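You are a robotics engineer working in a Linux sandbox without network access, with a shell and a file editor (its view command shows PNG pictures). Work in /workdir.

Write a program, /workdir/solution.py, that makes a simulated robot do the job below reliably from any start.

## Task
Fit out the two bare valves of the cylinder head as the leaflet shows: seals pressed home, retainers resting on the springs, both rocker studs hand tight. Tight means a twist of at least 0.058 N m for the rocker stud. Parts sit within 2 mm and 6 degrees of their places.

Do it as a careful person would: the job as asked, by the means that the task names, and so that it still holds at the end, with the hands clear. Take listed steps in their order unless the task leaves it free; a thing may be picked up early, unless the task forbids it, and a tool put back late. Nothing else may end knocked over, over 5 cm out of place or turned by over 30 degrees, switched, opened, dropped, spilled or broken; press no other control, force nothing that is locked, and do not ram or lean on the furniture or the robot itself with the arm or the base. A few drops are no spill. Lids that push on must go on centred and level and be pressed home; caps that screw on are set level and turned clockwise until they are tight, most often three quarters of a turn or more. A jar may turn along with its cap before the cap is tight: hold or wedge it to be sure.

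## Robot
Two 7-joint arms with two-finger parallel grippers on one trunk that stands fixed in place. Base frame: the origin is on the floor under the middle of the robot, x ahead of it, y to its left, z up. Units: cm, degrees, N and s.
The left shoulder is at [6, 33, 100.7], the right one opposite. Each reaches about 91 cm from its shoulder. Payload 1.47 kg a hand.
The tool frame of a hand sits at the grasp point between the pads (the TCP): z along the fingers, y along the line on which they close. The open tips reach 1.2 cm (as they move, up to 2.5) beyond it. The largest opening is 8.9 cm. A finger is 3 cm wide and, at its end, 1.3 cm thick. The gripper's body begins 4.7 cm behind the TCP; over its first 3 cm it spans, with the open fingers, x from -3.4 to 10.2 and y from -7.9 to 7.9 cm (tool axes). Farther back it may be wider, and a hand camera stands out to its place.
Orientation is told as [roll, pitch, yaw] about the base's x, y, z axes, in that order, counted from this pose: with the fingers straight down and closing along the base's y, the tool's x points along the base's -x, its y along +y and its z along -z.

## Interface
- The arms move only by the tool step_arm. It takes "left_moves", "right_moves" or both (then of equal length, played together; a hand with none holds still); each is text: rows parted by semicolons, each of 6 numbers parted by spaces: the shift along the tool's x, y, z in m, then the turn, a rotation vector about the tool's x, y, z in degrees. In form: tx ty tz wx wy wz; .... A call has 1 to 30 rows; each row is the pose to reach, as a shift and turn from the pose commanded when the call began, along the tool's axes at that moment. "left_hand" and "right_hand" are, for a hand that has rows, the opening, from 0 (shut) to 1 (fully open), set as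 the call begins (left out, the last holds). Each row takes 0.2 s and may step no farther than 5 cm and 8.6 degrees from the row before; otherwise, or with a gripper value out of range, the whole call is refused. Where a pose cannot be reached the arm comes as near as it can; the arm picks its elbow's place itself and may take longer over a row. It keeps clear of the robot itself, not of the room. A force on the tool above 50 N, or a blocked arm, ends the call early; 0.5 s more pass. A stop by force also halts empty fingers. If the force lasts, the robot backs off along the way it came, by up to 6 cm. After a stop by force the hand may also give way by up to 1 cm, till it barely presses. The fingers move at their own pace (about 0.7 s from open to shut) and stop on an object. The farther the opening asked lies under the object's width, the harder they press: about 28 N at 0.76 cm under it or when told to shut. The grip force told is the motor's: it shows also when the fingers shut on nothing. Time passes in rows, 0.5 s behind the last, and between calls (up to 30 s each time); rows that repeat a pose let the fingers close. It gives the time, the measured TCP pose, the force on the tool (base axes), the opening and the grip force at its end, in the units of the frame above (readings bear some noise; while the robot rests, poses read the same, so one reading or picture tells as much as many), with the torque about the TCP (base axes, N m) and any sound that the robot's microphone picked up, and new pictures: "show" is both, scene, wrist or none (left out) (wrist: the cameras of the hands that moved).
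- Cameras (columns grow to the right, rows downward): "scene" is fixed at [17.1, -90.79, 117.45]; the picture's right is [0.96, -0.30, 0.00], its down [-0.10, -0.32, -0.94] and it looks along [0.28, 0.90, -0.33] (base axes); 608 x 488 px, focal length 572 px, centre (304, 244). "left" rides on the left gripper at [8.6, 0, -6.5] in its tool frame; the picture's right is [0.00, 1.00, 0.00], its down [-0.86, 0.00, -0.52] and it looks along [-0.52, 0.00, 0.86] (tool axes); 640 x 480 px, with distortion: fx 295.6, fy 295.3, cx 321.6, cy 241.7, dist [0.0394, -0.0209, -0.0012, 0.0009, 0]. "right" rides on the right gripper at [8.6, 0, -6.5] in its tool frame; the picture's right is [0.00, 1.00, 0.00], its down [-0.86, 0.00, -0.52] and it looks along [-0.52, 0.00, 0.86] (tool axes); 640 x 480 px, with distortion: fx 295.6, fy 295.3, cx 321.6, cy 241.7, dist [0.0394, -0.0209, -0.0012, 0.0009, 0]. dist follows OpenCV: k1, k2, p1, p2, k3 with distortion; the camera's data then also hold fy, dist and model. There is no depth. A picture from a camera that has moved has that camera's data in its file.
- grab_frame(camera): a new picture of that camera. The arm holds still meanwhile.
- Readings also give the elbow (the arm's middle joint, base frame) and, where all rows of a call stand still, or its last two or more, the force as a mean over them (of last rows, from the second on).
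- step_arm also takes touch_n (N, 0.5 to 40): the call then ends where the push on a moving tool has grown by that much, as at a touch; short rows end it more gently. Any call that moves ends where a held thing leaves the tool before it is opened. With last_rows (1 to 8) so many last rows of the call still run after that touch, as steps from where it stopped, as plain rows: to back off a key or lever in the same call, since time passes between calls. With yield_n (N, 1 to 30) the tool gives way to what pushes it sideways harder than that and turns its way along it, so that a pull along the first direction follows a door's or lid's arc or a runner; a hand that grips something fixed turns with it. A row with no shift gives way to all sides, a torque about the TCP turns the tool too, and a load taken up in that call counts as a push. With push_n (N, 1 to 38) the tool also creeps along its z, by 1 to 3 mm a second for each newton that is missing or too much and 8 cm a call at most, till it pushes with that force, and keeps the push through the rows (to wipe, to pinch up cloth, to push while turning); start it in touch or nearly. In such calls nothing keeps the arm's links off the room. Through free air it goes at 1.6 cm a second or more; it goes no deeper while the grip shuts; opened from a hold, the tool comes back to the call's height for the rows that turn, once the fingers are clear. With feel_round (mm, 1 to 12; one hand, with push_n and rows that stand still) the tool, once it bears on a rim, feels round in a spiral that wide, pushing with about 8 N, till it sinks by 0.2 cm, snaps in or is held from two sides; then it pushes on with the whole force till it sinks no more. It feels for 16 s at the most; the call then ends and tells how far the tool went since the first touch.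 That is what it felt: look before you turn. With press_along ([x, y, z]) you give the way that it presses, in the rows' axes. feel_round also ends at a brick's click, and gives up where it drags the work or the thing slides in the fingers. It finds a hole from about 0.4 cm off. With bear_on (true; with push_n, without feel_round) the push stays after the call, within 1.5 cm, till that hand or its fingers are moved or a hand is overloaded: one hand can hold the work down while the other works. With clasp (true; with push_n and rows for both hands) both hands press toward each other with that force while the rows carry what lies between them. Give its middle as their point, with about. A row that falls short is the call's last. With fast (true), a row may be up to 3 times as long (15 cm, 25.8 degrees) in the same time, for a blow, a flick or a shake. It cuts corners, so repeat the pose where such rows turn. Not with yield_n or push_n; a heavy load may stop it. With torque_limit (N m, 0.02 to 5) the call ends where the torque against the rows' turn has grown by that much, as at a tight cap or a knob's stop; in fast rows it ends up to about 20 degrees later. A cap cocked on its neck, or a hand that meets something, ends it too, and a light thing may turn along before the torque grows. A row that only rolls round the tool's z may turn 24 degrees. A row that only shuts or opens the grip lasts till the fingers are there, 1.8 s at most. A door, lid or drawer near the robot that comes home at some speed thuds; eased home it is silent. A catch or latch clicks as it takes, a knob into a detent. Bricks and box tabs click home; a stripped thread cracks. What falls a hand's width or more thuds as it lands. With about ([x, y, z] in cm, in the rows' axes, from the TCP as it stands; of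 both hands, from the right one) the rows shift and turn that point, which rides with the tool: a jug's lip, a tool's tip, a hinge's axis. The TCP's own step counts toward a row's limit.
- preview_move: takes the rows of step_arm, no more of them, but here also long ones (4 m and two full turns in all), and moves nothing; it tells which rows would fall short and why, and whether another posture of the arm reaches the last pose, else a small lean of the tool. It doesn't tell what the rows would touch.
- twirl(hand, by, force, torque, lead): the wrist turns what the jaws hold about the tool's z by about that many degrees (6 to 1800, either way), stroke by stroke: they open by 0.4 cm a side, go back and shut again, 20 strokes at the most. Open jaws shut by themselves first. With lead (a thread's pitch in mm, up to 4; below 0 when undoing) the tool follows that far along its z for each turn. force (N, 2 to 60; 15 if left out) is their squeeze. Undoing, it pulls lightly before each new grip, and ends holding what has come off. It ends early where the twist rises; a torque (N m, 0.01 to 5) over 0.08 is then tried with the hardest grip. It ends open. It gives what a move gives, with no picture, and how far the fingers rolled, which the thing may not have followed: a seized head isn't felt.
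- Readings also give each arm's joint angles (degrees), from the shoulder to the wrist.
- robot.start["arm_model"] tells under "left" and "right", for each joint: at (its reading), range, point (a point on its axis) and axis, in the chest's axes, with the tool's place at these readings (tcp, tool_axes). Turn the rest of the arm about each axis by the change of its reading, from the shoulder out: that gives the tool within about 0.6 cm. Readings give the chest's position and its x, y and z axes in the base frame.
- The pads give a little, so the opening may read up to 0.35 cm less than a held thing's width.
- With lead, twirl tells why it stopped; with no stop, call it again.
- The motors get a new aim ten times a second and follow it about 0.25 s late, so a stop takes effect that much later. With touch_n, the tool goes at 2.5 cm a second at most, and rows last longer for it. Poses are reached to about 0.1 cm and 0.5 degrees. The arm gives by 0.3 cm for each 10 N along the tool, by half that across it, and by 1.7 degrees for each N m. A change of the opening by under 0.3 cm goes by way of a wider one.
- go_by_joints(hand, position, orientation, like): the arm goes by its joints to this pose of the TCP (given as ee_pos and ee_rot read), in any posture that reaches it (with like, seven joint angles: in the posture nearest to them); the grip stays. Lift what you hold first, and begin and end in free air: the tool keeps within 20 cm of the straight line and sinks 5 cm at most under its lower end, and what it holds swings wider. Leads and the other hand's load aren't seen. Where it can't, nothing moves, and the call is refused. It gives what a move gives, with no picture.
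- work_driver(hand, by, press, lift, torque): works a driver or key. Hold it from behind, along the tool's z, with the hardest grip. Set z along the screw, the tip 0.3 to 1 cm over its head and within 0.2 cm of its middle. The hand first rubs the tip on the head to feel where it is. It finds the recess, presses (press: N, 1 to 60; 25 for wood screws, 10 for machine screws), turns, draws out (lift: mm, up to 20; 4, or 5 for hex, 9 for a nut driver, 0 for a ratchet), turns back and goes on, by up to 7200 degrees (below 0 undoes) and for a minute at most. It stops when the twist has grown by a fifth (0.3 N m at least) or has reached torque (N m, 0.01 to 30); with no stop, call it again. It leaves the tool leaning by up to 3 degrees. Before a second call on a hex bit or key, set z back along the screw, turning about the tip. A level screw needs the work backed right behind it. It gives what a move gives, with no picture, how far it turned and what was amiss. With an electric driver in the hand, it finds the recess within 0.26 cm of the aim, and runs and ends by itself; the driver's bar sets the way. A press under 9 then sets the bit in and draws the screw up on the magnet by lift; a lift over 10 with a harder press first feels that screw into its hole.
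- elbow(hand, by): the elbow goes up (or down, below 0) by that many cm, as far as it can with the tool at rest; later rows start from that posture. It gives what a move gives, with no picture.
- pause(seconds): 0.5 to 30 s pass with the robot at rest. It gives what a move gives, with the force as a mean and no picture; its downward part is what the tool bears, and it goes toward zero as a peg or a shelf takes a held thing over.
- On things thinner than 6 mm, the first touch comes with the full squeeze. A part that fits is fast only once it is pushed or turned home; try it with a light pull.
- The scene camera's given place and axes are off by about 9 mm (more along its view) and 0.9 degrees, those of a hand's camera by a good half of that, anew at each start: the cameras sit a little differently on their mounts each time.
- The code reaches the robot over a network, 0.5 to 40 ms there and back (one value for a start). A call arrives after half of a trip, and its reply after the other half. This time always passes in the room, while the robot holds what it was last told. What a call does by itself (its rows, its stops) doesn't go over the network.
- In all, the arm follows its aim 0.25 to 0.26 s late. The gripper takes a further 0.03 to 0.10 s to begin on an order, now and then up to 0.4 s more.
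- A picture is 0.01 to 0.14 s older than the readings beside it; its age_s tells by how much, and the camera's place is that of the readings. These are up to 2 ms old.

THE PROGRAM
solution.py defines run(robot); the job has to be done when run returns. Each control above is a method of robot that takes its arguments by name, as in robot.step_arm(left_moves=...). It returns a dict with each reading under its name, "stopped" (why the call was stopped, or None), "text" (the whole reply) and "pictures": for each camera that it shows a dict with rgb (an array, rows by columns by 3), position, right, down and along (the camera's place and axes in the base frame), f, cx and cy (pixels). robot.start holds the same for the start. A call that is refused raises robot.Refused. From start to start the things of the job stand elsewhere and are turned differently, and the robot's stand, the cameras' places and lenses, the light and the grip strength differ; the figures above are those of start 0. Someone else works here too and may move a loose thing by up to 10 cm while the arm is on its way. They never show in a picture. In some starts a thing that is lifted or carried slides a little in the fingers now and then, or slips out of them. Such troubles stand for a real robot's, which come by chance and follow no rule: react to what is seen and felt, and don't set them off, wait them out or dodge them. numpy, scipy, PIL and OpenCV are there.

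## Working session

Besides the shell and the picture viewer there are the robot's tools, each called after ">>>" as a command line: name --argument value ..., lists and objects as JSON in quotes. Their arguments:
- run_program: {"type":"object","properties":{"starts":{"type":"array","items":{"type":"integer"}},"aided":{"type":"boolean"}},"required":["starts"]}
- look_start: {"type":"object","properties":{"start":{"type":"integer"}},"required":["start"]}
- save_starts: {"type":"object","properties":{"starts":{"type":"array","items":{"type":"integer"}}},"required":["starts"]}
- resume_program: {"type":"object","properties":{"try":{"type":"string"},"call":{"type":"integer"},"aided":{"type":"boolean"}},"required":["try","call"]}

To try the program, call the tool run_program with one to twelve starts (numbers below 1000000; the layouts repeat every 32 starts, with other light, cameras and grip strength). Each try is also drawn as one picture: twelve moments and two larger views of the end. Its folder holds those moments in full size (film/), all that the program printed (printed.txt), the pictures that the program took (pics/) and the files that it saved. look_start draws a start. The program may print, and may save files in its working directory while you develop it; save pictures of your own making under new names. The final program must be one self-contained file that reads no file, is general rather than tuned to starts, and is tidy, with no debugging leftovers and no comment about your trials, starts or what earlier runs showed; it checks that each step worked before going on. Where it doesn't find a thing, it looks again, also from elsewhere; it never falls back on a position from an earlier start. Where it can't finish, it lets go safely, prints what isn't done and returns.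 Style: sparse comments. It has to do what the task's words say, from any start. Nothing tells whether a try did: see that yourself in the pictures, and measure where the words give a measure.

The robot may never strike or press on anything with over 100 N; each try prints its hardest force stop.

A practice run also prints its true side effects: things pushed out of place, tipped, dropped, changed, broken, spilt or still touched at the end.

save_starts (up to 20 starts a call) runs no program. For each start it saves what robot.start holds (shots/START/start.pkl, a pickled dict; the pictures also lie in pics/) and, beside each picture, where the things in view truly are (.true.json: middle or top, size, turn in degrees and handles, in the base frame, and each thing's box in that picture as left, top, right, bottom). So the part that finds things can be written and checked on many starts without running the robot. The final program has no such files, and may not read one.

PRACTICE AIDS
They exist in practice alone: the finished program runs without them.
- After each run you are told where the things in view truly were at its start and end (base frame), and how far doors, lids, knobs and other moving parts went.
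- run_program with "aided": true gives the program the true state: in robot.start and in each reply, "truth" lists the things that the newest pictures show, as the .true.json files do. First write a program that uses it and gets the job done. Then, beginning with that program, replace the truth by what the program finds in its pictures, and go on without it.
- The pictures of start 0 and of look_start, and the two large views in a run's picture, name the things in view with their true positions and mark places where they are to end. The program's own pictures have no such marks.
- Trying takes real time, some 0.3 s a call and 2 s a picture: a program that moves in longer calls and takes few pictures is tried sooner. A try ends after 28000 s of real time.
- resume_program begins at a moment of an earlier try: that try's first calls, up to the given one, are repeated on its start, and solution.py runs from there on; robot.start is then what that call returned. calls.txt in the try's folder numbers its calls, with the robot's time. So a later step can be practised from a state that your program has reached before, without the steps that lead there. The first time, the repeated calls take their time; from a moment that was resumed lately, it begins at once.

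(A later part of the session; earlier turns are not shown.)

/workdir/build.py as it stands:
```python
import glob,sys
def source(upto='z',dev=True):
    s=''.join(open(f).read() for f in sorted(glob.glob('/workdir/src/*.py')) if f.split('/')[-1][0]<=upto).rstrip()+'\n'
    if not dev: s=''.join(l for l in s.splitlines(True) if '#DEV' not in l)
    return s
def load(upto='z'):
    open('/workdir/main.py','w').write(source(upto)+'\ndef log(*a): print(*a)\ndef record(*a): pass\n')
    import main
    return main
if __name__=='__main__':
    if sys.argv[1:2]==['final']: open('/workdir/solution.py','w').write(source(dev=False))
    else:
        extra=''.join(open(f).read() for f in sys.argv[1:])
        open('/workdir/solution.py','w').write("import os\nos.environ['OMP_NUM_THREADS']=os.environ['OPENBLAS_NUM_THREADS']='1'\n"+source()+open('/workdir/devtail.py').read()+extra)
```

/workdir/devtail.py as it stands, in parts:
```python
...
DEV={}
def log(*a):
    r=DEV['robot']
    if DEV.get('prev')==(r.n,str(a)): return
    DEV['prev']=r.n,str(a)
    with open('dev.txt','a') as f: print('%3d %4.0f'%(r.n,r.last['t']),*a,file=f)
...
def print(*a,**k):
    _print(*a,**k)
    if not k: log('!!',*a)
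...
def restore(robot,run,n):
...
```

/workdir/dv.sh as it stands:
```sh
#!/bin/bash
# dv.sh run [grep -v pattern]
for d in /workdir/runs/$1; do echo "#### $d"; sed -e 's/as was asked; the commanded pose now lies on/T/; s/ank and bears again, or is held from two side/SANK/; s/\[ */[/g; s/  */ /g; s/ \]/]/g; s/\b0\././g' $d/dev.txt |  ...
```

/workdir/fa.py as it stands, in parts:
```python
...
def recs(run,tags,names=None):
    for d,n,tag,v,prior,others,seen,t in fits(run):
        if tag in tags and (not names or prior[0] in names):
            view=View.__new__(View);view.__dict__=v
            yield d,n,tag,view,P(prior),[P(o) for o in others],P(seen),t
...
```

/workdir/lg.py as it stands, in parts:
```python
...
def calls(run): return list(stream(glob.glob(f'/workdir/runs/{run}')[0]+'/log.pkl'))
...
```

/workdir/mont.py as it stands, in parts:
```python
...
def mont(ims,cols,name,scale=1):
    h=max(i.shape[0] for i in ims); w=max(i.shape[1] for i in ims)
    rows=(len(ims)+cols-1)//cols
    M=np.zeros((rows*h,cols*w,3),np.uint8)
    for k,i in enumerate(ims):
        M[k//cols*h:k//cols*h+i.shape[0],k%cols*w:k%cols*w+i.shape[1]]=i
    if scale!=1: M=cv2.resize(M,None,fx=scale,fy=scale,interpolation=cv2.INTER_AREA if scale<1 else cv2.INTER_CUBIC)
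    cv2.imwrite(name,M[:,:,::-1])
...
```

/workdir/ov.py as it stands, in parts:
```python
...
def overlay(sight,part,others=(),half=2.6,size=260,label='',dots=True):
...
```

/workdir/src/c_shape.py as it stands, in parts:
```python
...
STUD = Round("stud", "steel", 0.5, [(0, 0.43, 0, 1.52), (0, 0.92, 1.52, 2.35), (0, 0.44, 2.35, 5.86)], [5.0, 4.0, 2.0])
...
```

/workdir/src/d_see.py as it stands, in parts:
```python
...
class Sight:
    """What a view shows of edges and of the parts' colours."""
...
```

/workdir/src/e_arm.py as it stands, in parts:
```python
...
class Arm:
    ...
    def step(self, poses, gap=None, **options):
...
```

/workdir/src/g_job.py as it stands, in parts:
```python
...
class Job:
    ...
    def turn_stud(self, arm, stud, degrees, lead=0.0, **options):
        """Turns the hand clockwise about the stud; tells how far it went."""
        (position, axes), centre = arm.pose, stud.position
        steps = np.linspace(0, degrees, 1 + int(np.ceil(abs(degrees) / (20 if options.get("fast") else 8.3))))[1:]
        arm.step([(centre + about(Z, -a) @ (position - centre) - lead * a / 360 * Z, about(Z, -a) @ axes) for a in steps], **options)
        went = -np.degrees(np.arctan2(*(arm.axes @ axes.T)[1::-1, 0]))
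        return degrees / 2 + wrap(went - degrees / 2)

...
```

```bash
cd /workdir && ls runs | tail -20 && ./dv.sh '015_start10' | head -150
```

```text
012_start27
012_start31
013_start32
013_start37
013_start43
013_start44
013_start45
013_start47
013_start48
013_start55
013_start56
013_start58
013_start60
013_start62
014_start1
014_start2
014_start7
015_start10
015_start2
015_start7
#### /workdir/runs/015_start10
 12 35 !! the left arm was held up: out of reach
 14 40 survey [2, 4, 16, 15, 4, 2, 3, 2, 16, 3, 1] [70.46 -14. 84.33] shim1.41 seal1.06 seal1.02 seat1.24 seat1.18 late0.96 ring0.96 ring0.94 stud0.86 stud0.85 iner0.48 i
 14 40 plan == shim [-16.9 26. -8.5] right b6 e-.4/-.1 c1.6(.1,.3,.9) t5 gap1.3 way2 
 16 67 right hand would fall short: row 4, 5, 6, 7, 8 (row 4: joint 7 at its end (1 is at the shoulder); short by 7.1 cm and 126.0 degrees; another posture of the arm rea
 17 67 right hand would fall short: row 4, 5, 6 (row 4: joint 7 at its end (1 is at the shoulder); short by 7.1 cm and 126.0 degrees; another posture of the arm reaches t
 17 67 plan == shim [-16.9 26. -8.5] right b6 e-.4/-.1 c1.6(.1,.3,.9) t5 gap1.3 way2 
 18 67 right hand would fall short: row 5, 6, 7, 8, 9, 10 (row 5: joint 7 at its end (1 is at the shoulder); short by 4.0 cm and 90.0 degrees; another posture of the arm 
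 19 67 right hand would fall short: row 5, 6, 7 (row 5: joint 7 at its end (1 is at the shoulder); short by 4.0 cm and 90.0 degrees; another posture of the arm reaches th
 19 67 plan == shim [-16.9 26. -8.5] right b6 e-.4/-.1 c1.7(.1,.5,.9) t6 gap1.3 way2 
 21 77 pick shim h1 s1.43 d [-.04 .02 .] at [-16.99 25.98 -8.57] l1.4 ERR [.01 -.02 -.01] l0
 23 80 pick off [-.04 -.07 -.] False
 24 82 grip 3.23/3.26 21.8 [.4, -.2, -.2]
 27 87 held shim h8 s1.23 d [.02 -.02 -.01] at [.04 7.97 6.15] l0.7 ERR [.04 -.03 .11] l3
 28 88 low [-.03 .09 5.63] [.1, .1, -.4] T [-.1 .05 5.54] l2
 29 91 low [-.09 -.02 1.74] T [-.5, 1.2, -.1] T [-.2 -.05 1.74] l12
 30 94 low [.07 .06 .58] SANK [1.0, -.8, .4] T [. .04 .54] l14
 32 96 placed shim h6 s1.30 d [.05 .03 -.06] at [.05 7.98 -.06] l0.3 ERR [-.05 -.02 -.09] l0
 32 96 plan == guide plate [-16.9 -23.2 -8.2] right b18 e0.3/-1.0 c2.5(1.9,.2,.4) t16 gap1.3 way2 
 34 103 pick guide plate h3 s0.93 d [-.02 .02 -.] at [-17.31 -23.18 -8.49] l1.5 ERR [. .02 -.11] l0
 36 107 pick off [.03 .04 .15] False
 37 108 grip 6.98/7.00 21.5 [-.3, .7, .4]
 40 115 held guide plate h3 s0.86 d [.03 -.02 .04] at [4.66 5.61 3.48] l0.5 ERR [-.05 .02 -.11] l2
 41 116 low [.11 .02 .73] [-.1, -.9, -.1] T [.1 .02 .9] l2
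 42 118 low [.06 .1 .01] T [-.3, 1.4, .4] T [.1 .02 .2] l2
 43 118 low [.06 -.05 .34] [.0, -.6, -.5] T [.1 -.08 .5] l2
 44 119 low [.11 -.13 .09] T [-.8, -.5, -.4] T [.1 -.08 .2] l2
 45 120 low [-.06 .03 .33] [.1, .0, -.6] T [. -.08 .5] l2
 46 121 low [-.05 .05 .08] T [-.2, .9, .8] T [. .02 .2] l2
 48 123 placed guide plate h7 s0.73 d [-. .03 .] at [4.6 5.62 2.2] l0.1 ERR [-. .01 .] l0
 48 123 plan == seat [-17. 16.6 -8.2] right b6 e0.4/-1.0 c3.2(1.6,.3,1.2) t5 gap1.3 way2 
 50 130 pick seat h3 s1.23 d [-. .01 .01] at [-16.98 16.59 -8.54] l2.2 ERR [.02 -. .05] l0
 52 133 pick off [.06 -.15 -.07] False
 53 134 grip 2.07/2.02 21.4 [-.8, -.1, .2]
 56 140 held seat h6 s1.15 d [. -.01 -.01] at [-.13 7.93 6.06] l0.2 ERR [.07 -.07 .05] l3
 57 141 low [-.07 -.16 5.44] [-.1, .4, .3] T [-.1 -.15 5.46] l3
 58 144 low [-.02 -.03 .03] T [-.6, .6, -.8] T [. -.05 .06] l0
 60 146 placed seat h3 s1.21 d [.03 .01 .01] at [.02 7.96 .16] l0.6 ERR [.03 .06 .05] l0
 60 146 plan == seat [-17. 21.2 -8.2] right b0 e0.3/.0 c2.5(1.1,.2,1.2) t0 gap1.3 way2 
 62 150 pick seat h3 s1.22 d [-.04 .01 .01] at [-17. 21.15 -8.56] l2.7 ERR [-.01 -.03 .03] l0
 64 153 pick off [-.09 .11 .08] False
 65 155 grip 2.13/2.02 21.6 [-.1, -1.7, 3.4]
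 68 161 held seat h6 s1.25 d [.08 -.05 -.03] at [.26 3.27 5.96] l0.5 ERR [-.04 .07 -.05] l2
 69 162 held seat h6 s1.23 d [.06 -.05 -.04] at [. 3.2 6.14] l0.2 ERR [. -. -.07] l2
 70 163 low [-. -.09 5.8] [.2, .5, .2] T [-. -.01 5.81] l1
 71 166 low [-.04 .03 -.04] T [.6, .0, -.7] T [-. .09 .11] l0
 73 168 placed seat h6 s1.26 d [.03 .02 -.01] at [.02 3.24 -.01] l1.2 ERR [.03 -.06 -.02] l0
 73 168 plan == stud [-11.5 -2.8 -8.3] right b18 e4.5/-.2 c1.4(.3,.8,.3) t18 gap1.3 way2 
 75 175 pick stud h7 s0.73 d [-.02 -.03 -.] at [-11.56 -2.87 -11.18] l0.3 ERR [-.06 -.06 .05] l0
 77 179 pick off [-.04 -.06 -.1] False
 78 180 grip .90/.88 22.1 [-.8, -.2, .7]
 81 186 held stud h7 s0.86 d [.17 .05 -.01] at [4.7 7.81 3.49] l0.7 ERR [.04 .02 .02] l0
 82 187 low [.05 -.2 .88] [-.9, -.6, -1.1] T [. -.15 .92] l1
 83 188 low [.05 -.02 .01] T [.3, -.8, .8] T [.01 .05 .02] l0
 84 194 low [.09 .06 .04] SANK [1.4, -.3, .4] T [.04 .07 .02] l0
 86 196 placed stud h4 s0.45 d [.03 .02 -.01] at [4.68 7.94 2.14] l1.2 ERR [.03 -.03 -.03] l0
 86 196 plan == stud [-21.9 -18.9 -8.3] right b12 e4.5/-.1 c1.0(.2,.1,.8) t11 gap1.3 way2 
 88 200 pick stud h2 s0.82 d [-.02 -.03 -.] at [-21.95 -18.95 -11.18] l0.2 ERR [-.04 -.04 .05] l0
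 90 204 pick off [.04 -.14 -.11] False
 91 205 grip .95/.88 22.2 [.4, .1, .3]
 94 210 held stud h6 s0.77 d [.07 .01 -.02] at [4.66 2.89 3.39] l0.6 ERR [-.02 -.04 -.08] l1
 94 210 SLID .82 [.04 .01 -.07] 1
 95 212 held stud h6 s0.80 d [-. . -.01] at [4.61 3.21 3.42] l0.1 ERR [.02 .01 -.15] l1
 96 213 low [.14 .01 .93] [-.8, .3, -.3] T [.21 -.01 1.02] l1
 97 214 low [.14 -.06 .32] T [-1.2, .2, .0] T [.12 -.01 .42] l0
 98 220 low [.18 .08 -.13] SANK [.8, -.2, -.9] T [.05 .01 .02] l0
100 222 placed stud h6 s0.44 d [-. .01 -.02] at [4.6 3.2 2.13] l0.5 ERR [-. .03 -.04] l0
100 222 screw right 18 100
104 231 turn 100 100 g0.93 [1.7, -1.6, .2] [1.4, 1.3, 2.7] [.0, .02, .01] 
109 239 turn 99 199 g0.92 [2.0, -1.3, -.6] [2.4, -.3, -.1] [-.05, -.06, .01] 
114 247 turn 100 300 g0.95 [2.7, -.1, .3] [5.3, 2.1, -.2] [-.01, -.1, -.01] 
119 256 turn 100 400 g0.94 [1.9, -.3, -.6] [.8, -2.0, .4] [.0, .0, -.03] 
124 263 turn 100 501 g0.90 [-.5, -.5, .4] [-2.5, -.4, .2] [-.01, .17, .01] 
129 271 turn 100 601 g0.96 [.5, -.8, -.6] [2.7, .2, .6] [.02, -.04, .03] 
134 278 turn 100 701 g0.97 [-1.6, -.3, .5] [.1, 4.5, 1.4] [.13, .08, .0] 
139 287 turn 100 801 g0.93 [.6, .0, -1.5] [4.2, 1.3, -.6] [-.02, -.03, .0] 
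144 295 turn 99 901 g0.96 [2.2, .7, .2] [3.7, 1.5, .0] [.04, -.11, .01] 
149 303 turn 100 1001 g0.97 [.2, -.3, -.7] [3.6, -1.9, .7] [.04, -.04, .02] 
154 311 turn 99 1101 g0.96 [.7, -.7, -1.3] [.2, 2.2, .7] [.08, .03, -.04] 
159 319 turn 99 1201 g0.90 [-1.1, .2, .3] [3.7, 1.4, .4] [.03, .03, .03] 
164 327 turn 99 1300 g0.95 [.8, -.2, .3] [4.3, 1.5, .2] [.02, -.04, .02] 
169 334 turn 99 1400 g0.97 [-1.3, -2.0, .1] [-3.2, 1.2, .2] [-.03, .1, -.02] 
174 342 turn 100 1500 g0.98 [-.5, -.5, -.6] [-1.8, 2.7, -.7] [.01, .02, .01] 
179 350 turn 100 1601 g0.91 [2.5, -1.0, 1.1] [3.8, -1.0, 2.6] [-.04, -.18, -.05] 
184 357 turn 99 1700 g0.96 [1.3, .2, -.1] [3.0, 2.2, -.2] [.0, -.08, .02] 
189 365 turn 100 1801 g0.97 [4.0, -1.1, -.2] [4.0, -.1, -.4] [-.01, .0, .01] 
194 374 turn 99 1901 g0.91 [2.2, -.4, -1.0] [2.5, -.9, .9] [.07, -.04, .0] 
199 381 turn 100 2001 g0.95 [-2.9, -.9, .9] [.0, 3.3, .0] [-.01, .05, .01] 
204 389 turn 100 2101 g0.89 [1.6, 1.3, -.1] [4.3, .8, -.4] [-.01, .03, -.03] 
209 396 turn 26 2127 ght hand): the torque grew by the amount asked; th g0.96 [.7, .2, -.1] [-.5, .2, .0] [.04, .0, -.02] 
214 404 turn 100 2227 g0.96 [2.7, .6, .6] [-.3, 2.7, 1.7] [.05, .03, .09] 
219 410 turn 22 2250 ght hand): the torque grew by the amount asked; th g0.96 [-2.4, -.1, -.5] [-.9, .5, .7] [-.04, -.04, .04] 
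222 414 screwed T [-. .04 .02] l0
222 414 screw right 25 140
226 423 turn 140 140 g0.92 [-.7, .3, -.8] [-2.0, 4.7, 1.6] [.07, .14, .0] 
231 433 turn 139 280 g0.97 [-1.9, -.1, -.4] [-.6, 2.2, -.7] [.05, .06, .02] 
236 442 turn 139 420 g0.93 [1.8, .7, -1.2] [1.5, 3.6, .6] [.02, .05, .04] 
241 451 turn 139 559 g0.96 [3.2, .1, -.1] [-1.3, .1, -.6] [.02, .08, -.01] 
246 460 turn 140 700 g0.96 [2.9, 1.3, .6] [-2.0, 1.1, -.4] [.02, .07, .03] 
251 469 turn 140 840 g0.92 [-1.2, -1.0, -.1] [.3, 5.1, .9] [.04, .06, .03] 
256 478 turn 139 980 g0.96 [-.3, .6, .8] [3.6, .1, .1] [.02, -.06, .06] 
261 487 turn 140 1120 g0.90 [4.0, .9, .1] [1.8, -.7, 1.5] [-.01, -.12, .0] 
266 496 turn 140 1260 g0.95 [2.2, 1.3, -.2] [-.5, -1.1, 2.8] [-.01, -.02, .01] 
271 505 turn 140 1400 g0.96 [2.0, .3, -.2] [2.3, -1.8, -.4] [-.01, .06, -.05] 
276 514 turn 140 1541 g0.91 [1.1, .1, 1.4] [2.6, 1.2, 1.5] [.04, -.06, .02] 
281 523 turn 140 1681 g0.94 [1.7, -.1, -.7] [2.7, .1, 1.8] [-.01, -.02, -.02] 
286 532 turn 140 1821 g0.97 [.0, -1.0, .2] [2.5, -1.6, -.2] [-.01, .03, -.02] 
291 541 turn 139 1961 g0.92 [1.0, 1.3, .1] [4.7, 4.1, .3] [.04, -.01, .05] 
296 550 turn 140 2102 g0.93 [2.8, -.7, -.7] [-.4, -3.5, .3] [-.03, -.03, -.01] 
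301 559 turn 139 2241 g0.97 [3.6, .4, -.3] [-3.0, 2.8, .7] [.09, .08, .02] 
306 568 turn 140 2381 g0.94 [.9, 1.0, -.1] [.2, 4.7, -1.2] [.09, .04, .05] 
311 578 turn 139 2521 g0.94 [1.2, .2, -.2] [-3.2, -1.7, 1.2] [-.02, .04, .04] 
316 587 turn 140 2661 g0.96 [.1, .2, .5] [.8, 3.6, .3] [.07, .06, .03] 
321 596 turn 139 2801 g0.99 [1.4, .4, .1] [-2.5, 3.7, 2.4] [.04, .09, .04] 
326 604 turn 140 2942 g0.98 [-.6, -.2, -.5] [-2.9, 2.9, 1.9] [.03, .07, .05] 
331 614 turn 140 3082 g0.94 [-.7, -.5, .0] [-1.3, .1, 4.0] [-.03, .01, .07] 
334 619 screwed T [-. -.02 .02] l0
334 619 plan == seal [-12.8 -9.7 -10.4] right b25 e0.8/-1.0 c3.8(2.0,1.0,.8) t24 gap1.3 way2 
336 628 pick seal h3 s1.07 d [-.06 .03 .] at [-12.85 -9.68 -11.18] l0.2 ERR [-.05 .02 .06] l0
338 632 pick off [-.04 .09 -.23] False
339 632 grip 1.78/1.74 22.0 [.1, -.6, .4]
342 637 held seal h6 s1.07 d [.03 -.02 .02] at [.03 8.03 6.07] l0.5 ERR [.03 .03 .01] l1
343 638 low [.08 .07 4.66] [.1, -.1, .5] T [.1 .15 4.71] l1
344 640 low [-.06 .05 3.06] T [.8, -1.2, .0] T [. .05 3.11] l0
345 646 low [-.02 -.02 -.] SANK SNAP [.5, -2.2, .9] T [. .05 .01] l0
347 648 placed seal h10 s0.99 d [-. -.01 -.02] at [-.02 7.95 1.03] l1.6 ERR [-. -.06 -.03] l0
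347 648 plan == seal [-24.3 28.9 -10.4] right b6 e0.2/-.1 c2.0(.7,.9,.5) t5 gap1.3 way2 
349 654 pick seal h0 s1.10 d [-.07 .04 .01] at [-24.33 28.89 -11.16] l0.4 ERR [-.03 -.01 .08] l0
351 658 pick off [.18 -.03 -.03] False
352 659 grip 1.78/1.74 21.6 [1.0, .1, .4]
355 664 held seal h6 s1.03 d [.03 .01 .02] at [-.07 3.35 5.94] l0.9 ERR [.04 -.04 -.02] l1
356 665 low [.08 .1 4.75] [.8, -.3, .0] T [.1 .08 4.71] l1
357 667 low [.08 -.13 3.25] T [-1.9, -.1, .2] T [-. -.12 3.21] l1
358 672 low [-.01 .02 -.07] SANK SNAP [.0, .4, .1] T [. -.01 .01] l0
360 674 placed seal h7 s1.03 d [-.01 . -.01] at [-.03 3.2 1.04] l1.5 ERR [-.01 .02 -.02] l0
360 674 plan == spring [-23.6 -10. -8.7] right b6 e3.4/-.1 c0.7(.1,.0,.6) t5 gap1.3 way2 
362 681 pick spring h1 s1.03 d [. -.02 .] at [-23.6 -10.06 -11.24] l0.6 ERR [.01 -.04 .] l0
364 684 pick off [-.12 .04 .05] False
365 686 grip 3.18/3.10 21.9 [-1.0, -.9, .3]
368 690 held spring h5 s0.96 d [.02 -.01 .02] at [-.16 8.07 6.28] l0.5 ERR [-.04 -.03 -.08] l1
369 692 low [-.1 .09 5.54] [.3, .6, -1.0] T [-.09 .14 5.54] l1
370 694 low [-.15 . .56] T [-.2, .0, -.4] T [-.19 .04 .64] l1
371 712 low [-.03 .15 -.41] [2.1, -1.4, 4.7] T [-.09 .05 .04] l0
373 715 placed spring h5 s0.91 d [-.12 .06 .02] at [-.15 7.97 .34] l1.4 ERR [-.02 .02 -.02] l0
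373 715 plan == spring [-26.1 -2.1 -8.7] right b-6 e3.4/.1 c1.2(.1,.0,1.1) t5 gap1.3 way2 
375 720 pick spring h0 s0.05 d [-.89 .95 .01] at [-26.98 -1.15 -11.22] l0.2 ERR [-2.08 -4.64 .02] l0
375 720 !! the spring is not where it was
388 755 survey [3, 2, 11, 14, 4, 2, 1, 1, 10, 10, 2, 2] [70.48 -13.99 84.2] ring1.00 iner0.50 iner0.46
388 755 plan == spring [-24.1 6.7 -8.7] right b6 e3.4/-.1 c0.8(.1,.0,.4) t5 gap1.3 way2 
391 771 pick spring h0 s1.07 d [-.05 -.01 .] at [-24.19 6.65 -11.22] l0.4 ERR [-.09 -.03 .02] l0
```

```bash
cd /workdir && ls runs/015_start10 runs/015_start10/* | head -60; cat lg.py; sed -n 200,225p runs/015_start10/calls.txt | cut -c1-200; python3 -c "
import lg
C=lg.calls('015_start10')
for c in C:
    if c[0] in (209,222): print(c[3]['text'][:1500]); print([t for t in c[3].get('truth',[]) if 'stud' in t['name']])
"
```

```text
runs/015_start10/calls.txt
runs/015_start10/dev.txt
runs/015_start10/film.png
runs/015_start10/fits.pkl
runs/015_start10/log.pkl
runs/015_start10/printed.txt
runs/015_start10/solution.py
runs/015_start10/states.pkl
runs/015_start10/surveys.pkl

runs/015_start10:
calls.txt
dev.txt
film
film.png
fits.pkl
log.pkl
pics
printed.txt
solution.py
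states.pkl
surveys.pkl

runs/015_start10/film:
00_0s.png
01_29s.png
02_94s.png
03_120s.png
04_150s.png
05_212s.png
06_266s.png
07_365s.png
08_452s.png
09_561s.png
10_771s.png
11_855s.png

runs/015_start10/pics:
000_left.json
000_left.png
000_right.json
000_right.png
000_scene.json
000_scene.png
002_right.json
002_right.png
004_right.json
004_right.png
005_right.json
005_right.png
006_right.json
006_right.png
008_right.json
008_right.png
009_right.json
009_right.png
012_left.json
012_left.png
013_left.json
013_left.png
import pickle,glob
def stream(path):
    with open(path,'rb') as f:
        while True:
            try: yield pickle.load(f)
            except EOFError: return
def calls(run): return list(stream(glob.glob(f'/workdir/runs/{run}')[0]+'/log.pkl'))
def fits(run):
    for d in sorted(glob.glob(f'/workdir/runs/{run}/fits.pkl')):
        for r in stream(d): yield (d.split('/')[-2],)+r
200 382.0 s step_arm
201 383.7 s step_arm
202 385.2 s step_arm
203 386.2 s step_arm
204 389.3 s step_arm
205 390.2 s step_arm
206 392.7 s step_arm
207 393.5 s step_arm
208 394.4 s step_arm
209 396.1 s step_arm
210 397.0 s step_arm
211 398.1 s step_arm
212 398.9 s step_arm
213 399.9 s step_arm
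214 404.2 s step_arm
215 405.1 s step_arm
216 407.0 s step_arm
217 407.7 s step_arm
218 408.7 s step_arm
219 410.4 s step_arm
220 411.4 s step_arm
221 412.4 s step_arm
222 413.5 s step_arm
223 415.8 s step_arm
224 417.8 s step_arm
225 418.8 s step_arm
t: 396.1
left_ee_pos: [30.23, 50.1, 110.89]
left_ee_rot: [0.1, 0.2, -25.0]
left_force: [-0.2, 0.7, 0.2]
left_torque: [0.01, 0.02, -0.03]
left_finger_gap: 8.89
left_finger_force: 0.1
left_joint angles: [92.6, 44.3, -148.3, 123.3, 21.6, 95.7, 93.8]
left_elbow: [7.95, 15.64, 124.8]
right_ee_pos: [74.84, -6.42, 91.86]
right_ee_rot: [0.0, 17.9, -135.2]
right_force: [-0.5, 0.2, 0.0]
right_torque: [0.04, 0.0, -0.02]
right_finger_gap: 0.96
right_finger_force: 21.7
right_joint angles: [29.3, 47.2, -17.4, 62.9, 24.4, 56.8, -36.6]
right_elbow: [28.49, -22.36, 116.8]
right joints allow a turn about the tool's z of: [220.0, -150.0]
chest position: [-0.0, 0.01, 100.71]
chest axes: [[1.0, 0.0, 0.0], [0.0, 1.0, 0.0], [0.0, 0.0, 1.0]]
stopped in row 4 (right hand): the torque grew by the amount asked; the commanded pose is now the measured one
[{'name': 'rocker stud', 'centre': [75.1, -10.8, 89.3], 'size': [2.0, 1.7, 5.9], 'yaw': -144.0, 'tilt': 0, 'foot_top_z': [86.4, 92.3]}, {'name': 'rocker stud', 'centre': [75.1, -6.0, 88.2], 'size': [2.0, 1.7, 5.9], 'yaw': 69.0, 'tilt': 0, 'foot_top_z': [85.3, 91.2]}]
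t: 413.5
left_ee_pos: [30.23, 50.11, 110.89]
left_ee_rot: [0.2, 0.1, -25.0]
left_force: [-0.6, -0.4, -0.8]
left_torque: [0.02, 0.0, 0.0]
left_finger_gap: 8.89
left_finger_force: 0.0
left_joint angles: [92.6, 44.4, -148.3, 123.3, 21.6, 95.8, 93.8]
left_elbow: [7.95, 15.64, 124.8]
right_ee_pos: [74.87, -6.58, 95.54]
right_ee_rot: [-0.5, 17.6, -108.7]
right_force: [0.1, 0.8, -0.2]
right_torque: [0.02, 0.02, 0.02]
right_finger_gap: 1.84
right_finger_force: 0.0
right_joint angles: [19.1, 55.9, -7.2, 38.5, 21.4, 76.8, -59.1]
right_elbow: [31.83, -24.73, 112.97]
right joints allow a turn about the tool's z of: [240.0, -120.0]
chest position: [0.01, 0.01, 100.71]
chest axes: [[1.0, 0.0, -0.0001], [0.0, 1.0, 0.0], [0.0001, 0.0, 1.0]]
[{'name': 'rocker stud', 'centre': [75.1, -10.8, 89.3], 'size': [2.0, 1.7, 5.9], 'yaw': -144.0, 'tilt': 0, 'foot_top_z': [86.4, 92.3]}, {'name': 'rocker stud', 'centre': [75.1, -6.0, 88.2], 'size': [2.0, 1.7, 5.9], 'yaw': 69.0, 'tilt': 0, 'foot_top_z': [85.3, 91.2]}]
```

```bash
cd /workdir && python3 -c "
import lg
C=lg.calls('015_start10')
prev=None
for c in C:
    if 100<=c[0]<=335 and 'torque_limit' in c[2] or c[0] in (100,103,225):
        T=sorted([t for t in c[3].get('truth',[]) if 'stud' in t['name']],key=lambda t:-t['centre'][1])
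        y=[t['yaw'] for t in T]
        print(c[0],y,[t['centre'][2] for t in T],prev and [(a-b)%360 for a,b in zip(prev,y)],c[3]['right_torque'][2],end=' | ');prev=y
        print()
"
```

```text
100 [3.0, -144.0] [89.3, 89.3] None 0.0 | 
103 [1.0, -144.0] [89.3, 89.3] [2.0, 0.0] 0.01 | 
104 [-99.0, -144.0] [89.2, 89.3] [100.0, 0.0] 0.01 | 
109 [164.0, -144.0] [89.2, 89.3] [97.0, 0.0] 0.01 | 
114 [66.0, -144.0] [89.2, 89.3] [98.0, 0.0] -0.01 | 
119 [-35.0, -144.0] [89.1, 89.3] [101.0, 0.0] -0.03 | 
124 [-135.0, -144.0] [89.1, 89.3] [100.0, 0.0] 0.01 | 
129 [127.0, -144.0] [89.0, 89.3] [98.0, 0.0] 0.03 | 
134 [25.0, -144.0] [88.9, 89.3] [102.0, 0.0] 0.0 | 
139 [-75.0, -144.0] [88.9, 89.3] [100.0, 0.0] 0.0 | 
144 [-167.0, -144.0] [88.9, 89.3] [92.0, 0.0] 0.01 | 
149 [94.0, -144.0] [88.8, 89.3] [99.0, 0.0] 0.02 | 
154 [-8.0, -144.0] [88.8, 89.3] [102.0, 0.0] -0.04 | 
159 [-107.0, -144.0] [88.7, 89.3] [99.0, 0.0] 0.03 | 
164 [161.0, -144.0] [88.7, 89.3] [92.0, 0.0] 0.02 | 
169 [62.0, -144.0] [88.6, 89.3] [99.0, 0.0] -0.02 | 
174 [-39.0, -144.0] [88.6, 89.3] [101.0, 0.0] 0.01 | 
179 [-137.0, -144.0] [88.5, 89.3] [98.0, 0.0] -0.05 | 
184 [123.0, -144.0] [88.5, 89.3] [100.0, 0.0] 0.02 | 
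189 [20.0, -144.0] [88.4, 89.3] [103.0, 0.0] 0.01 | 
194 [-77.0, -144.0] [88.4, 89.3] [97.0, 0.0] 0.0 | 
199 [-179.0, -144.0] [88.3, 89.3] [102.0, 0.0] 0.01 | 
204 [79.0, -144.0] [88.3, 89.3] [102.0, 0.0] -0.03 | 
209 [69.0, -144.0] [88.2, 89.3] [10.0, 0.0] -0.02 | 
214 [69.0, -144.0] [88.2, 89.3] [0.0, 0.0] 0.09 | 
219 [69.0, -144.0] [88.2, 89.3] [0.0, 0.0] 0.04 | 
225 [69.0, -144.0] [88.2, 89.3] [0.0, 0.0] -0.01 | 
226 [69.0, 80.0] [88.2, 89.2] [0.0, 136.0] 0.0 | 
231 [69.0, -61.0] [88.2, 89.2] [0.0, 141.0] 0.02 | 
236 [69.0, 169.0] [88.2, 89.1] [0.0, 130.0] 0.04 | 
241 [69.0, 27.0] [88.2, 89.0] [0.0, 142.0] -0.01 | 
246 [69.0, -112.0] [88.2, 89.0] [0.0, 139.0] 0.03 | 
251 [69.0, 111.0] [88.2, 88.9] [0.0, 137.0] 0.03 | 
256 [69.0, -29.0] [88.2, 88.8] [0.0, 140.0] 0.06 | 
261 [69.0, -161.0] [88.2, 88.7] [0.0, 132.0] 0.0 | 
266 [69.0, 57.0] [88.2, 88.7] [0.0, 142.0] 0.01 | 
271 [69.0, -83.0] [88.2, 88.6] [0.0, 140.0] -0.05 | 
276 [69.0, 140.0] [88.2, 88.5] [0.0, 137.0] 0.02 | 
281 [69.0, 0.0] [88.2, 88.5] [0.0, 140.0] -0.02 | 
286 [69.0, -139.0] [88.2, 88.4] [0.0, 139.0] -0.02 | 
291 [69.0, 83.0] [88.2, 88.3] [0.0, 138.0] 0.05 | 
296 [69.0, -60.0] [88.2, 88.3] [0.0, 143.0] -0.01 | 
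301 [69.0, -78.0] [88.2, 88.2] [0.0, 18.0] 0.02 | 
306 [69.0, -78.0] [88.2, 88.2] [0.0, 0.0] 0.05 | 
311 [69.0, -79.0] [88.2, 88.2] [0.0, 1.0] 0.04 | 
316 [69.0, -79.0] [88.2, 88.2] [0.0, 0.0] 0.03 | 
321 [69.0, -79.0] [88.2, 88.2] [0.0, 0.0] 0.04 | 
326 [69.0, -80.0] [88.2, 88.2] [0.0, 1.0] 0.05 | 
331 [69.0, -80.0] [88.2, 88.2] [0.0, 0.0] 0.07 | 
```

```bash
cd /workdir && cat > x1.py <<'EOF'

def twist_on(arm, stud, n=6):
    out=[]
    for _ in range(n):
        r=DEV['robot'].pause(seconds=0.5)
        out.append(r[arm.side+'_torque'][2]+np.cross(arm.position-stud.position, r[arm.side+'_force'])[2]/100)
    return 'tw %.3f+-%.3f'%(np.mean(out),np.std(out)), r[arm.side+'_force'], [t['yaw'] for t in DEV['robot'].last.get('truth',[]) if 'stud' in t['name']]
def exp(r):
    job=restore(r,'015_start10',100)
    arm=job.arms[1];stud=[p for p in job.fitted if p.shape is STUD][0]
    log(*twist_on(arm,stud))
    log(r.last['text'])
    for k in range(10):
        went=job.turn_stud(arm,stud,5)
        log(k,round(went),*twist_on(arm,stud))
    arm.step([arm.pose],gap=2)
    log(*twist_on(arm,stud))
DEV['main']=exp
EOF
python3 build.py x1.py
```

```text
(no output)
```

>>> resume_program --try "015_start10" --call 208 --aided true

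```text
start 10: the program ran to its end; ended at 506 s after 83 calls; force stops 0; side effects: none; picture: runs/016_start10/film.png
truly, at the start (base frame, cm): brass spring seat middle [53.5, 7.2, 76.0], turned 90.0 degrees; black valve spring middle [46.9, -24.0, 75.5], turned -159.0 degrees; silver spring retainer middle [53.5, -18.9, 75.8], turned 90.0 degrees; brass spring seat middle [53.5, 2.6, 76.0], turned 90.0 degrees; black valve spring middle [44.4, -16.1, 75.5], turned 104.0 degrees; silver spring retainer middle [53.1, -25.4, 75.1], turned 92.0 degrees; red spring shim middle [53.5, 12.0, 75.7], turned 90.0 degrees; black guide plate middle [54.3, -37.2, 76.4], turned -90.0 degrees; blue stem seal middle [46.2, 14.9, 73.7], turned -176.0 degrees; rocker stud middle [48.6, -32.9, 75.9], turned -103.0 degrees; blue stem seal middle [57.7, -23.7, 73.7], turned 171.0 degrees; rocker stud middle [59.0, -16.8, 75.9], turned -18.0 degrees
truly, at the end (base frame, cm): brass spring seat middle [53.5, 7.2, 76.0], turned 90.0 degrees; black valve spring middle [46.9, -24.0, 75.5], turned -159.0 degrees; silver spring retainer middle [53.5, -18.9, 75.8], turned 90.0 degrees; brass spring seat middle [70.5, -6.0, 84.7], turned 40.0 degrees; black valve spring middle [44.4, -16.1, 75.5], turned 104.0 degrees; silver spring retainer middle [53.1, -25.4, 75.1], turned 92.0 degrees; red spring shim middle [70.5, -6.0, 84.3], turned 165.0 degrees; black guide plate middle [78.5, -8.5, 84.9], turned -90.0 degrees; blue stem seal middle [46.2, 14.9, 73.7], turned -176.0 degrees; rocker stud middle [48.6, -32.9, 75.9], turned -102.0 degrees; blue stem seal middle [57.7, -23.7, 73.7], turned 171.0 degrees; rocker stud middle [59.0, -16.8, 75.9], turned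 -18.0 degrees; valve gear leaflet middle [98.3, -14.0, 98.3], turned -88.0 degrees; white mailer right front ear middle [49.3, 49.7, 73.1], turned to -0.0 degrees (shut 90.0, open 0.0); white mailer front wall middle [49.2, 60.0, 73.1], turned to 0.0 degrees (shut 90.0, open 0.0)
truly, parts that move: white mailer right front ear turns from 90 (shut) to 0 (open) degrees: -0 at the start, -0 to -0 on the way, -0 at the end; white mailer front wall turns from 90 (shut) to 0 (open) degrees: 0 at the start, 0 to 0 on the way, 0 at the end; white mailer right inner wall turns from 90 (shut) to 0 (open) degrees: -0 at the start, -0 to -0 on the way, -0 at the end; white mailer right wall top turns from 90 (shut) to 0 (open) degrees: -0 at the start, -0 to -0 on the way, -0 at the end; white mailer right outer wall turns from 90 (shut) to 0 (open) degrees: -0 at the start, -0 to -0 on the way, -0 at the end
```

```bash
cd /workdir && cat fa.py && cat dim.py && cat ov.py mont.py && ./dv.sh '015_start7' | grep -A12 'guide plate' | head -60
```

```text
import build;build.load()
from main import *
from lg import *
from ov import overlay
from mont import mont
import sys
np.set_printoptions(linewidth=150,suppress=True)
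SHP={s.name:s for s in(SHIM,PLATE,SEAT,STUD,SEAL,SPRING,RETAINER)}
def P(f): return Part(SHP[f[0]],f[1],f[2])
def recs(run,tags,names=None):
    for d,n,tag,v,prior,others,seen,t in fits(run):
        if tag in tags and (not names or prior[0] in names):
            view=View.__new__(View);view.__dict__=v
            yield d,n,tag,view,P(prior),[P(o) for o in others],P(seen),t
def centre(p): return p.middle if p.shape.round else p.place(np.array([1.1,0,.6]))
if __name__=='__main__':
    E={};ims=[];last=None
    for d,n,tag,view,prior,others,seen,t in recs(sys.argv[1],['held']):
        if t is None: continue
        s=Sight(view);p=Part(prior.shape,prior.position+t[0]-centre(prior),prior.axes)
        f=fit(p,[s],(.3,.2,.3,2,3,1),others,view.tool[1])
        e=(centre(f)-t[0])@view.axes
        ray=unit((t[0]-view.eye)@view.axes);E.setdefault(p.shape.name,[]).append(np.r_[(centre(f)-t[0])@view.tool[1],e@ray,f.score,f.lean-t[1]])
        if (d,p.shape.name)!=last: ims.append(overlay(s,f,others,half=max(2.2,p.shape.radius+.5,p.shape.height*.6),label='%s %d'%(d[-2:],n)))
        last=d,p.shape.name
    for k,e in E.items(): print(k,len(e),np.mean(e,0).round(2),np.std(e,0).round(2))
    mont(ims[:18],6,'v/a.png',1)
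from fa import *
MK=dict(shim=([.69,1.64,.15],lambda a,b,h:[(a,b,0,h)]),
 seat=([.69,1.64,.17,1.05,.8],lambda a,b,h,c,H:[(a,b,0,h),(a,c,h,H)]),
 seal=([.68,.88,1.1,.44,.65,1.5],lambda a,b,h,c,d,H:[(a,b,0,h),(c,d,h,H)]),
 spring=([1.15,1.58,5.1],lambda a,b,h:[(a,b,0,h)]),
 retainer=([.52,.95,.5,.68,1.52,.92],lambda a,b,h,c,d,H:[(a,b,0,h),(c,d,h,H)]),
 stud=([.52,1.55,.92,2.45,.475,5.9],lambda a,h,b,g,c,H:[(0,a,0,h),(0,b,h,g),(0,c,g,H)]))
for name in sys.argv[2:]:
    x,mk=MK[name];x=np.array(x);o=SHP[name];R=[]
    for d,n,tag,view,prior,others,seen,t in recs(sys.argv[1],['held','pick','placed'],[name]):
        if t is None or t[1]>3: continue
        if tag=='pick': t=(seen.middle*[1,1,0]+t[0]*Z+.03*Z,)
        if tag=='placed' : t=(np.r_[prior.position[:2],t[0][2]],)
        R.append((Sight(view),t[0],seen.axes if tag=='held' else np.eye(3),others,tag))
    R=R[:24]
    def shape(x): return Round(name,o.colour,o.sure,mk(*x.tolist()),[])
    def poses(x): return [fit(Part.around(shape(x),c,ax),[s],(.03,.03,.03,1,1,0) if tag=='held' else (.03,.03,.01,.1,.1,0),oth,colour=0,stages=2) for s,c,ax,oth,tag in R]
    def score(x,Ps):
        sh=shape(x);return np.mean([fit(Part.around(sh,p.middle,p.axes),[r[0]],[0]*6,r[3],colour=0,stages=0).score for p,r in zip(Ps,R)])
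    for it in range(3):
        Ps=poses(x)
        for k in range(len(x)):
            ds=np.array([-.08,-.04,-.02,0,.02,.04,.08])*(1 if it<2 else .5);sc=[score(x+np.eye(len(x))[k]*d,Ps) for d in ds];x[k]+=ds[np.argmax(sc)]
        print(name,len(R),x.round(2),round(max(sc),3),flush=True)
import cv2,numpy as np
def overlay(sight,part,others=(),half=2.6,size=260,label='',dots=True):
    v=sight.view;c=v.project(part.middle);r=half*295/((part.middle-v.eye)@v.axes[:,2])
    k=size/2/r;A=np.array([[k,0,size/2-k*c[0]],[0,k,size/2-k*c[1]]])
    im=cv2.warpAffine(v.rgb,A,(size,size),flags=cv2.INTER_CUBIC)
    im=np.clip(im.astype(float)*(230/max(np.percentile(im,99),60)),0,255).astype('u1')
    m=sight.model(part,others) if dots else None
    if m is not None:
        for p in m[0][:len(m[2])]@A[:,:2].T+A[:,2]: cv2.circle(im,tuple(np.int32(p*16)),12,(0,255,0),-1,cv2.LINE_AA,4)
    cv2.putText(im,label,(2,12),0,.45,(255,255,0),1)
    return im
import pickle,numpy as np,cv2,sys
def mont(ims,cols,name,scale=1):
    h=max(i.shape[0] for i in ims); w=max(i.shape[1] for i in ims)
    rows=(len(ims)+cols-1)//cols
    M=np.zeros((rows*h,cols*w,3),np.uint8)
    for k,i in enumerate(ims):
        M[k//cols*h:k//cols*h+i.shape[0],k%cols*w:k%cols*w+i.shape[1]]=i
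    if scale!=1: M=cv2.resize(M,None,fx=scale,fy=scale,interpolation=cv2.INTER_AREA if scale<1 else cv2.INTER_CUBIC)
    cv2.imwrite(name,M[:,:,::-1])
def st(s): return pickle.load(open(f'/workdir/shots/{s}/start.pkl','rb'))
if __name__=='__main__':
    for g in range(4):
        ims=[]
        for s in range(g*9,min(32,g*9+9)):
            im=st(s)['pictures']['scene']['rgb'].copy()
            cv2.putText(im,str(s),(5,25),0,0.8,(255,255,0),2)
            ims.append(im)
        mont(ims,3,f'v/scene{g}.png')
 27 83 plan == guide plate [-16.9 -23.2 -8.2] left b0 e-.1/.0 c1.2(.3,.6,.3) t0 gap1.3 way2 
 28 83 left hand would fall short: row 5, 6, 7, 8, 9, 10 (row 5: joint 7 at its end (1 is at the shoulder); short by .5 cm and 24.0 degrees; another posture of the arm re
 29 83 left hand would fall short: row 5, 6, 7, 8 (row 5: joint 7 at its end (1 is at the shoulder); short by .5 cm and 24.0 degrees; another posture of the arm reaches t
 29 83 plan == guide plate [-16.9 -23.2 -8.2] left b0 e-.1/.5 c1.1(.5,.3,.3) t0 gap1.3 way2 
 31 88 pick guide plate h2 s0.84 d [-.07 -.03 .02] at [-17.36 -23.22 -8.5] l0.8 ERR [-.05 -.01 -.11] l0
 33 92 pick off [.12 .19 -.03] False
 34 93 grip 7.00/7.00 28.1 [-.2, .7, 1.1]
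 37 98 held guide plate h3 s0.55 d [-.11 -.02 .03] at [4.52 5.46 3.17] l1.2 ERR [-.17 -.04 -.15] l3
 37 98 SLID .61 [.01 -.03 .08] 3
 38 99 low [-.01 .14 .75] [.3, -.5, -.5] T [-. .22 .9] l1
 39 101 low [.07 .05 .28] T [-.2, .0, .5] T [.1 .03 .4] l1
 41 103 placed guide plate h8 s0.21 d [.08 -.13 -.] at [4.68 5.46 2.2] l0.3 ERR [-2.32 .36 1.8] l11
 41 103 !! the guide plate is not in its place
 54 137 survey [1, 2, 12, 12, 2, 2, 5, 2, 15, 15, 4, 3] [55.4 5.96 84.23] seal1.05 seal1.04 seat1.26 seat1.24 ring1.01 ring0.96 stud0.87 stud0.87 iner0.50 iner0.47
 54 137 !! no guide plate is in sight
 67 190 survey [8, 5, 14, 14, 6, 4, 7, 6, 17, 17, 6, 4] [55.4 5.96 84.21] seal1.06 seal1.03 seat1.19 seat1.18 ring0.97 ring0.91 stud0.89 stud0.82 iner0.51 iner0.46 late0.
 67 190 !! there is no way to take the guide plate
 80 241 survey [3, 5, 12, 17, 3, 6, 6, 7, 17, 18, 6, 8] [55.4 5.97 84.2] seal1.04 seal1.03 seat1.27 seat1.22 ring0.93 ring0.88 stud0.88 stud0.85 iner0.46 iner0.43 late0.8
 80 241 !! there is no way to take the guide plate
 93 293 survey [5, 4, 16, 15, 5, 5, 5, 2, 17, 13, 3, 2] [55.4 5.97 84.21] seal1.04 seal1.04 seat1.25 seat1.20 ring1.03 ring0.90 stud0.89 stud0.86 iner0.48 iner0.47 late0.
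 93 293 !! there is no way to take the guide plate
106 344 survey [1, 3, 11, 12, 2, 2, 4, 2, 14, 15, 3, 3] [55.4 5.97 84.22] seal1.05 seal1.04 seat1.28 seat1.23 ring1.00 ring0.94 stud0.87 stud0.86 iner0.49 iner0.48
106 344 !! no guide plate is in sight
119 396 survey [8, 5, 14, 14, 6, 4, 8, 4, 17, 18, 6, 4] [55.4 5.97 84.21] seal1.05 seal1.04 seat1.18 seat1.16 ring0.98 ring0.91 stud0.88 stud0.85 iner0.49 iner0.44 late0.
119 396 !! there is no way to take the guide plate
132 451 survey [3, 5, 12, 17, 3, 6, 6, 8, 17, 18, 6, 8] [55.4 5.97 84.22] seal1.03 seal1.03 seat1.27 seat1.23 ring0.95 ring0.89 stud0.87 stud0.85 iner0.45 iner0.44 late0.
132 451 !! there is no way to take the guide plate
145 504 survey [6, 4, 16, 15, 5, 5, 5, 2, 17, 13, 4, 2] [55.4 5.97 84.22] seal1.07 seal1.04 seat1.26 seat1.20 ring1.01 ring0.96 stud0.88 stud0.85 iner0.47 iner0.45 late0.
145 504 !! there is no way to take the guide plate
158 556 survey [1, 2, 12, 12, 2, 2, 4, 2, 14, 16, 4, 3] [55.4 5.97 84.21] seal1.04 seal1.04 seat1.28 seat1.24 ring0.98 ring0.94 stud0.88 stud0.86 iner0.49 iner0.48
158 556 !! no guide plate is in sight
171 610 survey [8, 4, 14, 14, 6, 4, 7, 4, 17, 16, 6, 4] [55.4 5.97 84.21] seal1.06 seal1.05 seat1.19 seat1.17 ring0.96 ring0.91 stud0.89 stud0.87 iner0.49 iner0.44 late0.
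171 610 !! the guide plate could not be fitted
171 610 !! not done: guide plate, left seat, right seat, left stud, right stud, left seal, right seal, left spring, right spring, left retainer, right retainer, tightenin
171 610 end real 723 cpu 256
```

```bash
cd /workdir && cat > p1.py <<'EOF'
from fa import *
ims=[]
for d,n,tag,view,prior,others,seen,t in recs(sys.argv[1],['pick','held','placed'],['guide plate']):
    s=Sight(view)
    ims.append(overlay(s,seen,others,half=4.6,size=500,label='%s %d %s'%(d[-2:],n,tag),dots=False))
print(len(ims))
mont(ims[:9],3,'v/a.png',1)
EOF
python3 p1.py '01[45]*'; python3 -c "
import lg
for run,ns in (('015_start7',range(37,42)),('015_start10',range(44,49))):
  for c in lg.calls(run):
    if c[0] in ns: print(c[0],[ (t['centre'],t['tilt'],t['yaw']) for t in c[3].get('truth',[]) if 'plate' in t['name']],[c[3][s+'_ee_pos'] for s in ('left','right')],[c[3][s+'_finger_gap'] for s in ('left','right')])
"
```

```text
19
37 [([61.3, 11.5, 88.1], 3, -90.0)] [[59.76, 11.51, 89.04], [30.01, -50.03, 110.65]] [7.0, 8.92]
38 [([61.2, 11.8, 87.9], 1, -91.0)] [[59.59, 11.74, 88.86], [30.01, -50.04, 110.64]] [7.0, 8.92]
39 [([61.3, 11.6, 87.4], 1, -91.0)] [[59.67, 11.71, 88.37], [30.01, -50.04, 110.65]] [7.0, 8.92]
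40 [([63.6, 11.1, 85.2], 11, -90.0)] [[59.51, 11.75, 88.47], [30.01, -50.04, 110.65]] [8.28, 8.92]
41 [([63.6, 11.1, 85.2], 11, -90.0)] [[59.85, 12.03, 95.5], [30.01, -50.04, 110.65]] [8.28, 8.92]
44 [([76.3, -8.5, 87.2], 2, -91.0)] [[30.23, 50.11, 110.89], [75.6, -8.5, 88.73]] [8.89, 6.98]
45 [([76.2, -8.5, 87.5], 2, -91.0)] [[30.23, 50.11, 110.89], [75.5, -8.39, 89.05]] [8.89, 6.98]
46 [([76.2, -8.4, 87.2], 2, -91.0)] [[30.23, 50.11, 110.89], [75.42, -8.41, 88.66]] [8.89, 6.98]
47 [([76.2, -8.4, 87.0], 0, -91.0)] [[30.23, 50.11, 110.89], [75.41, -8.52, 88.64]] [8.89, 8.32]
48 [([76.2, -8.4, 87.0], 0, -91.0)] [[30.23, 50.1, 110.89], [75.57, -8.61, 95.26]] [8.89, 8.32]
```

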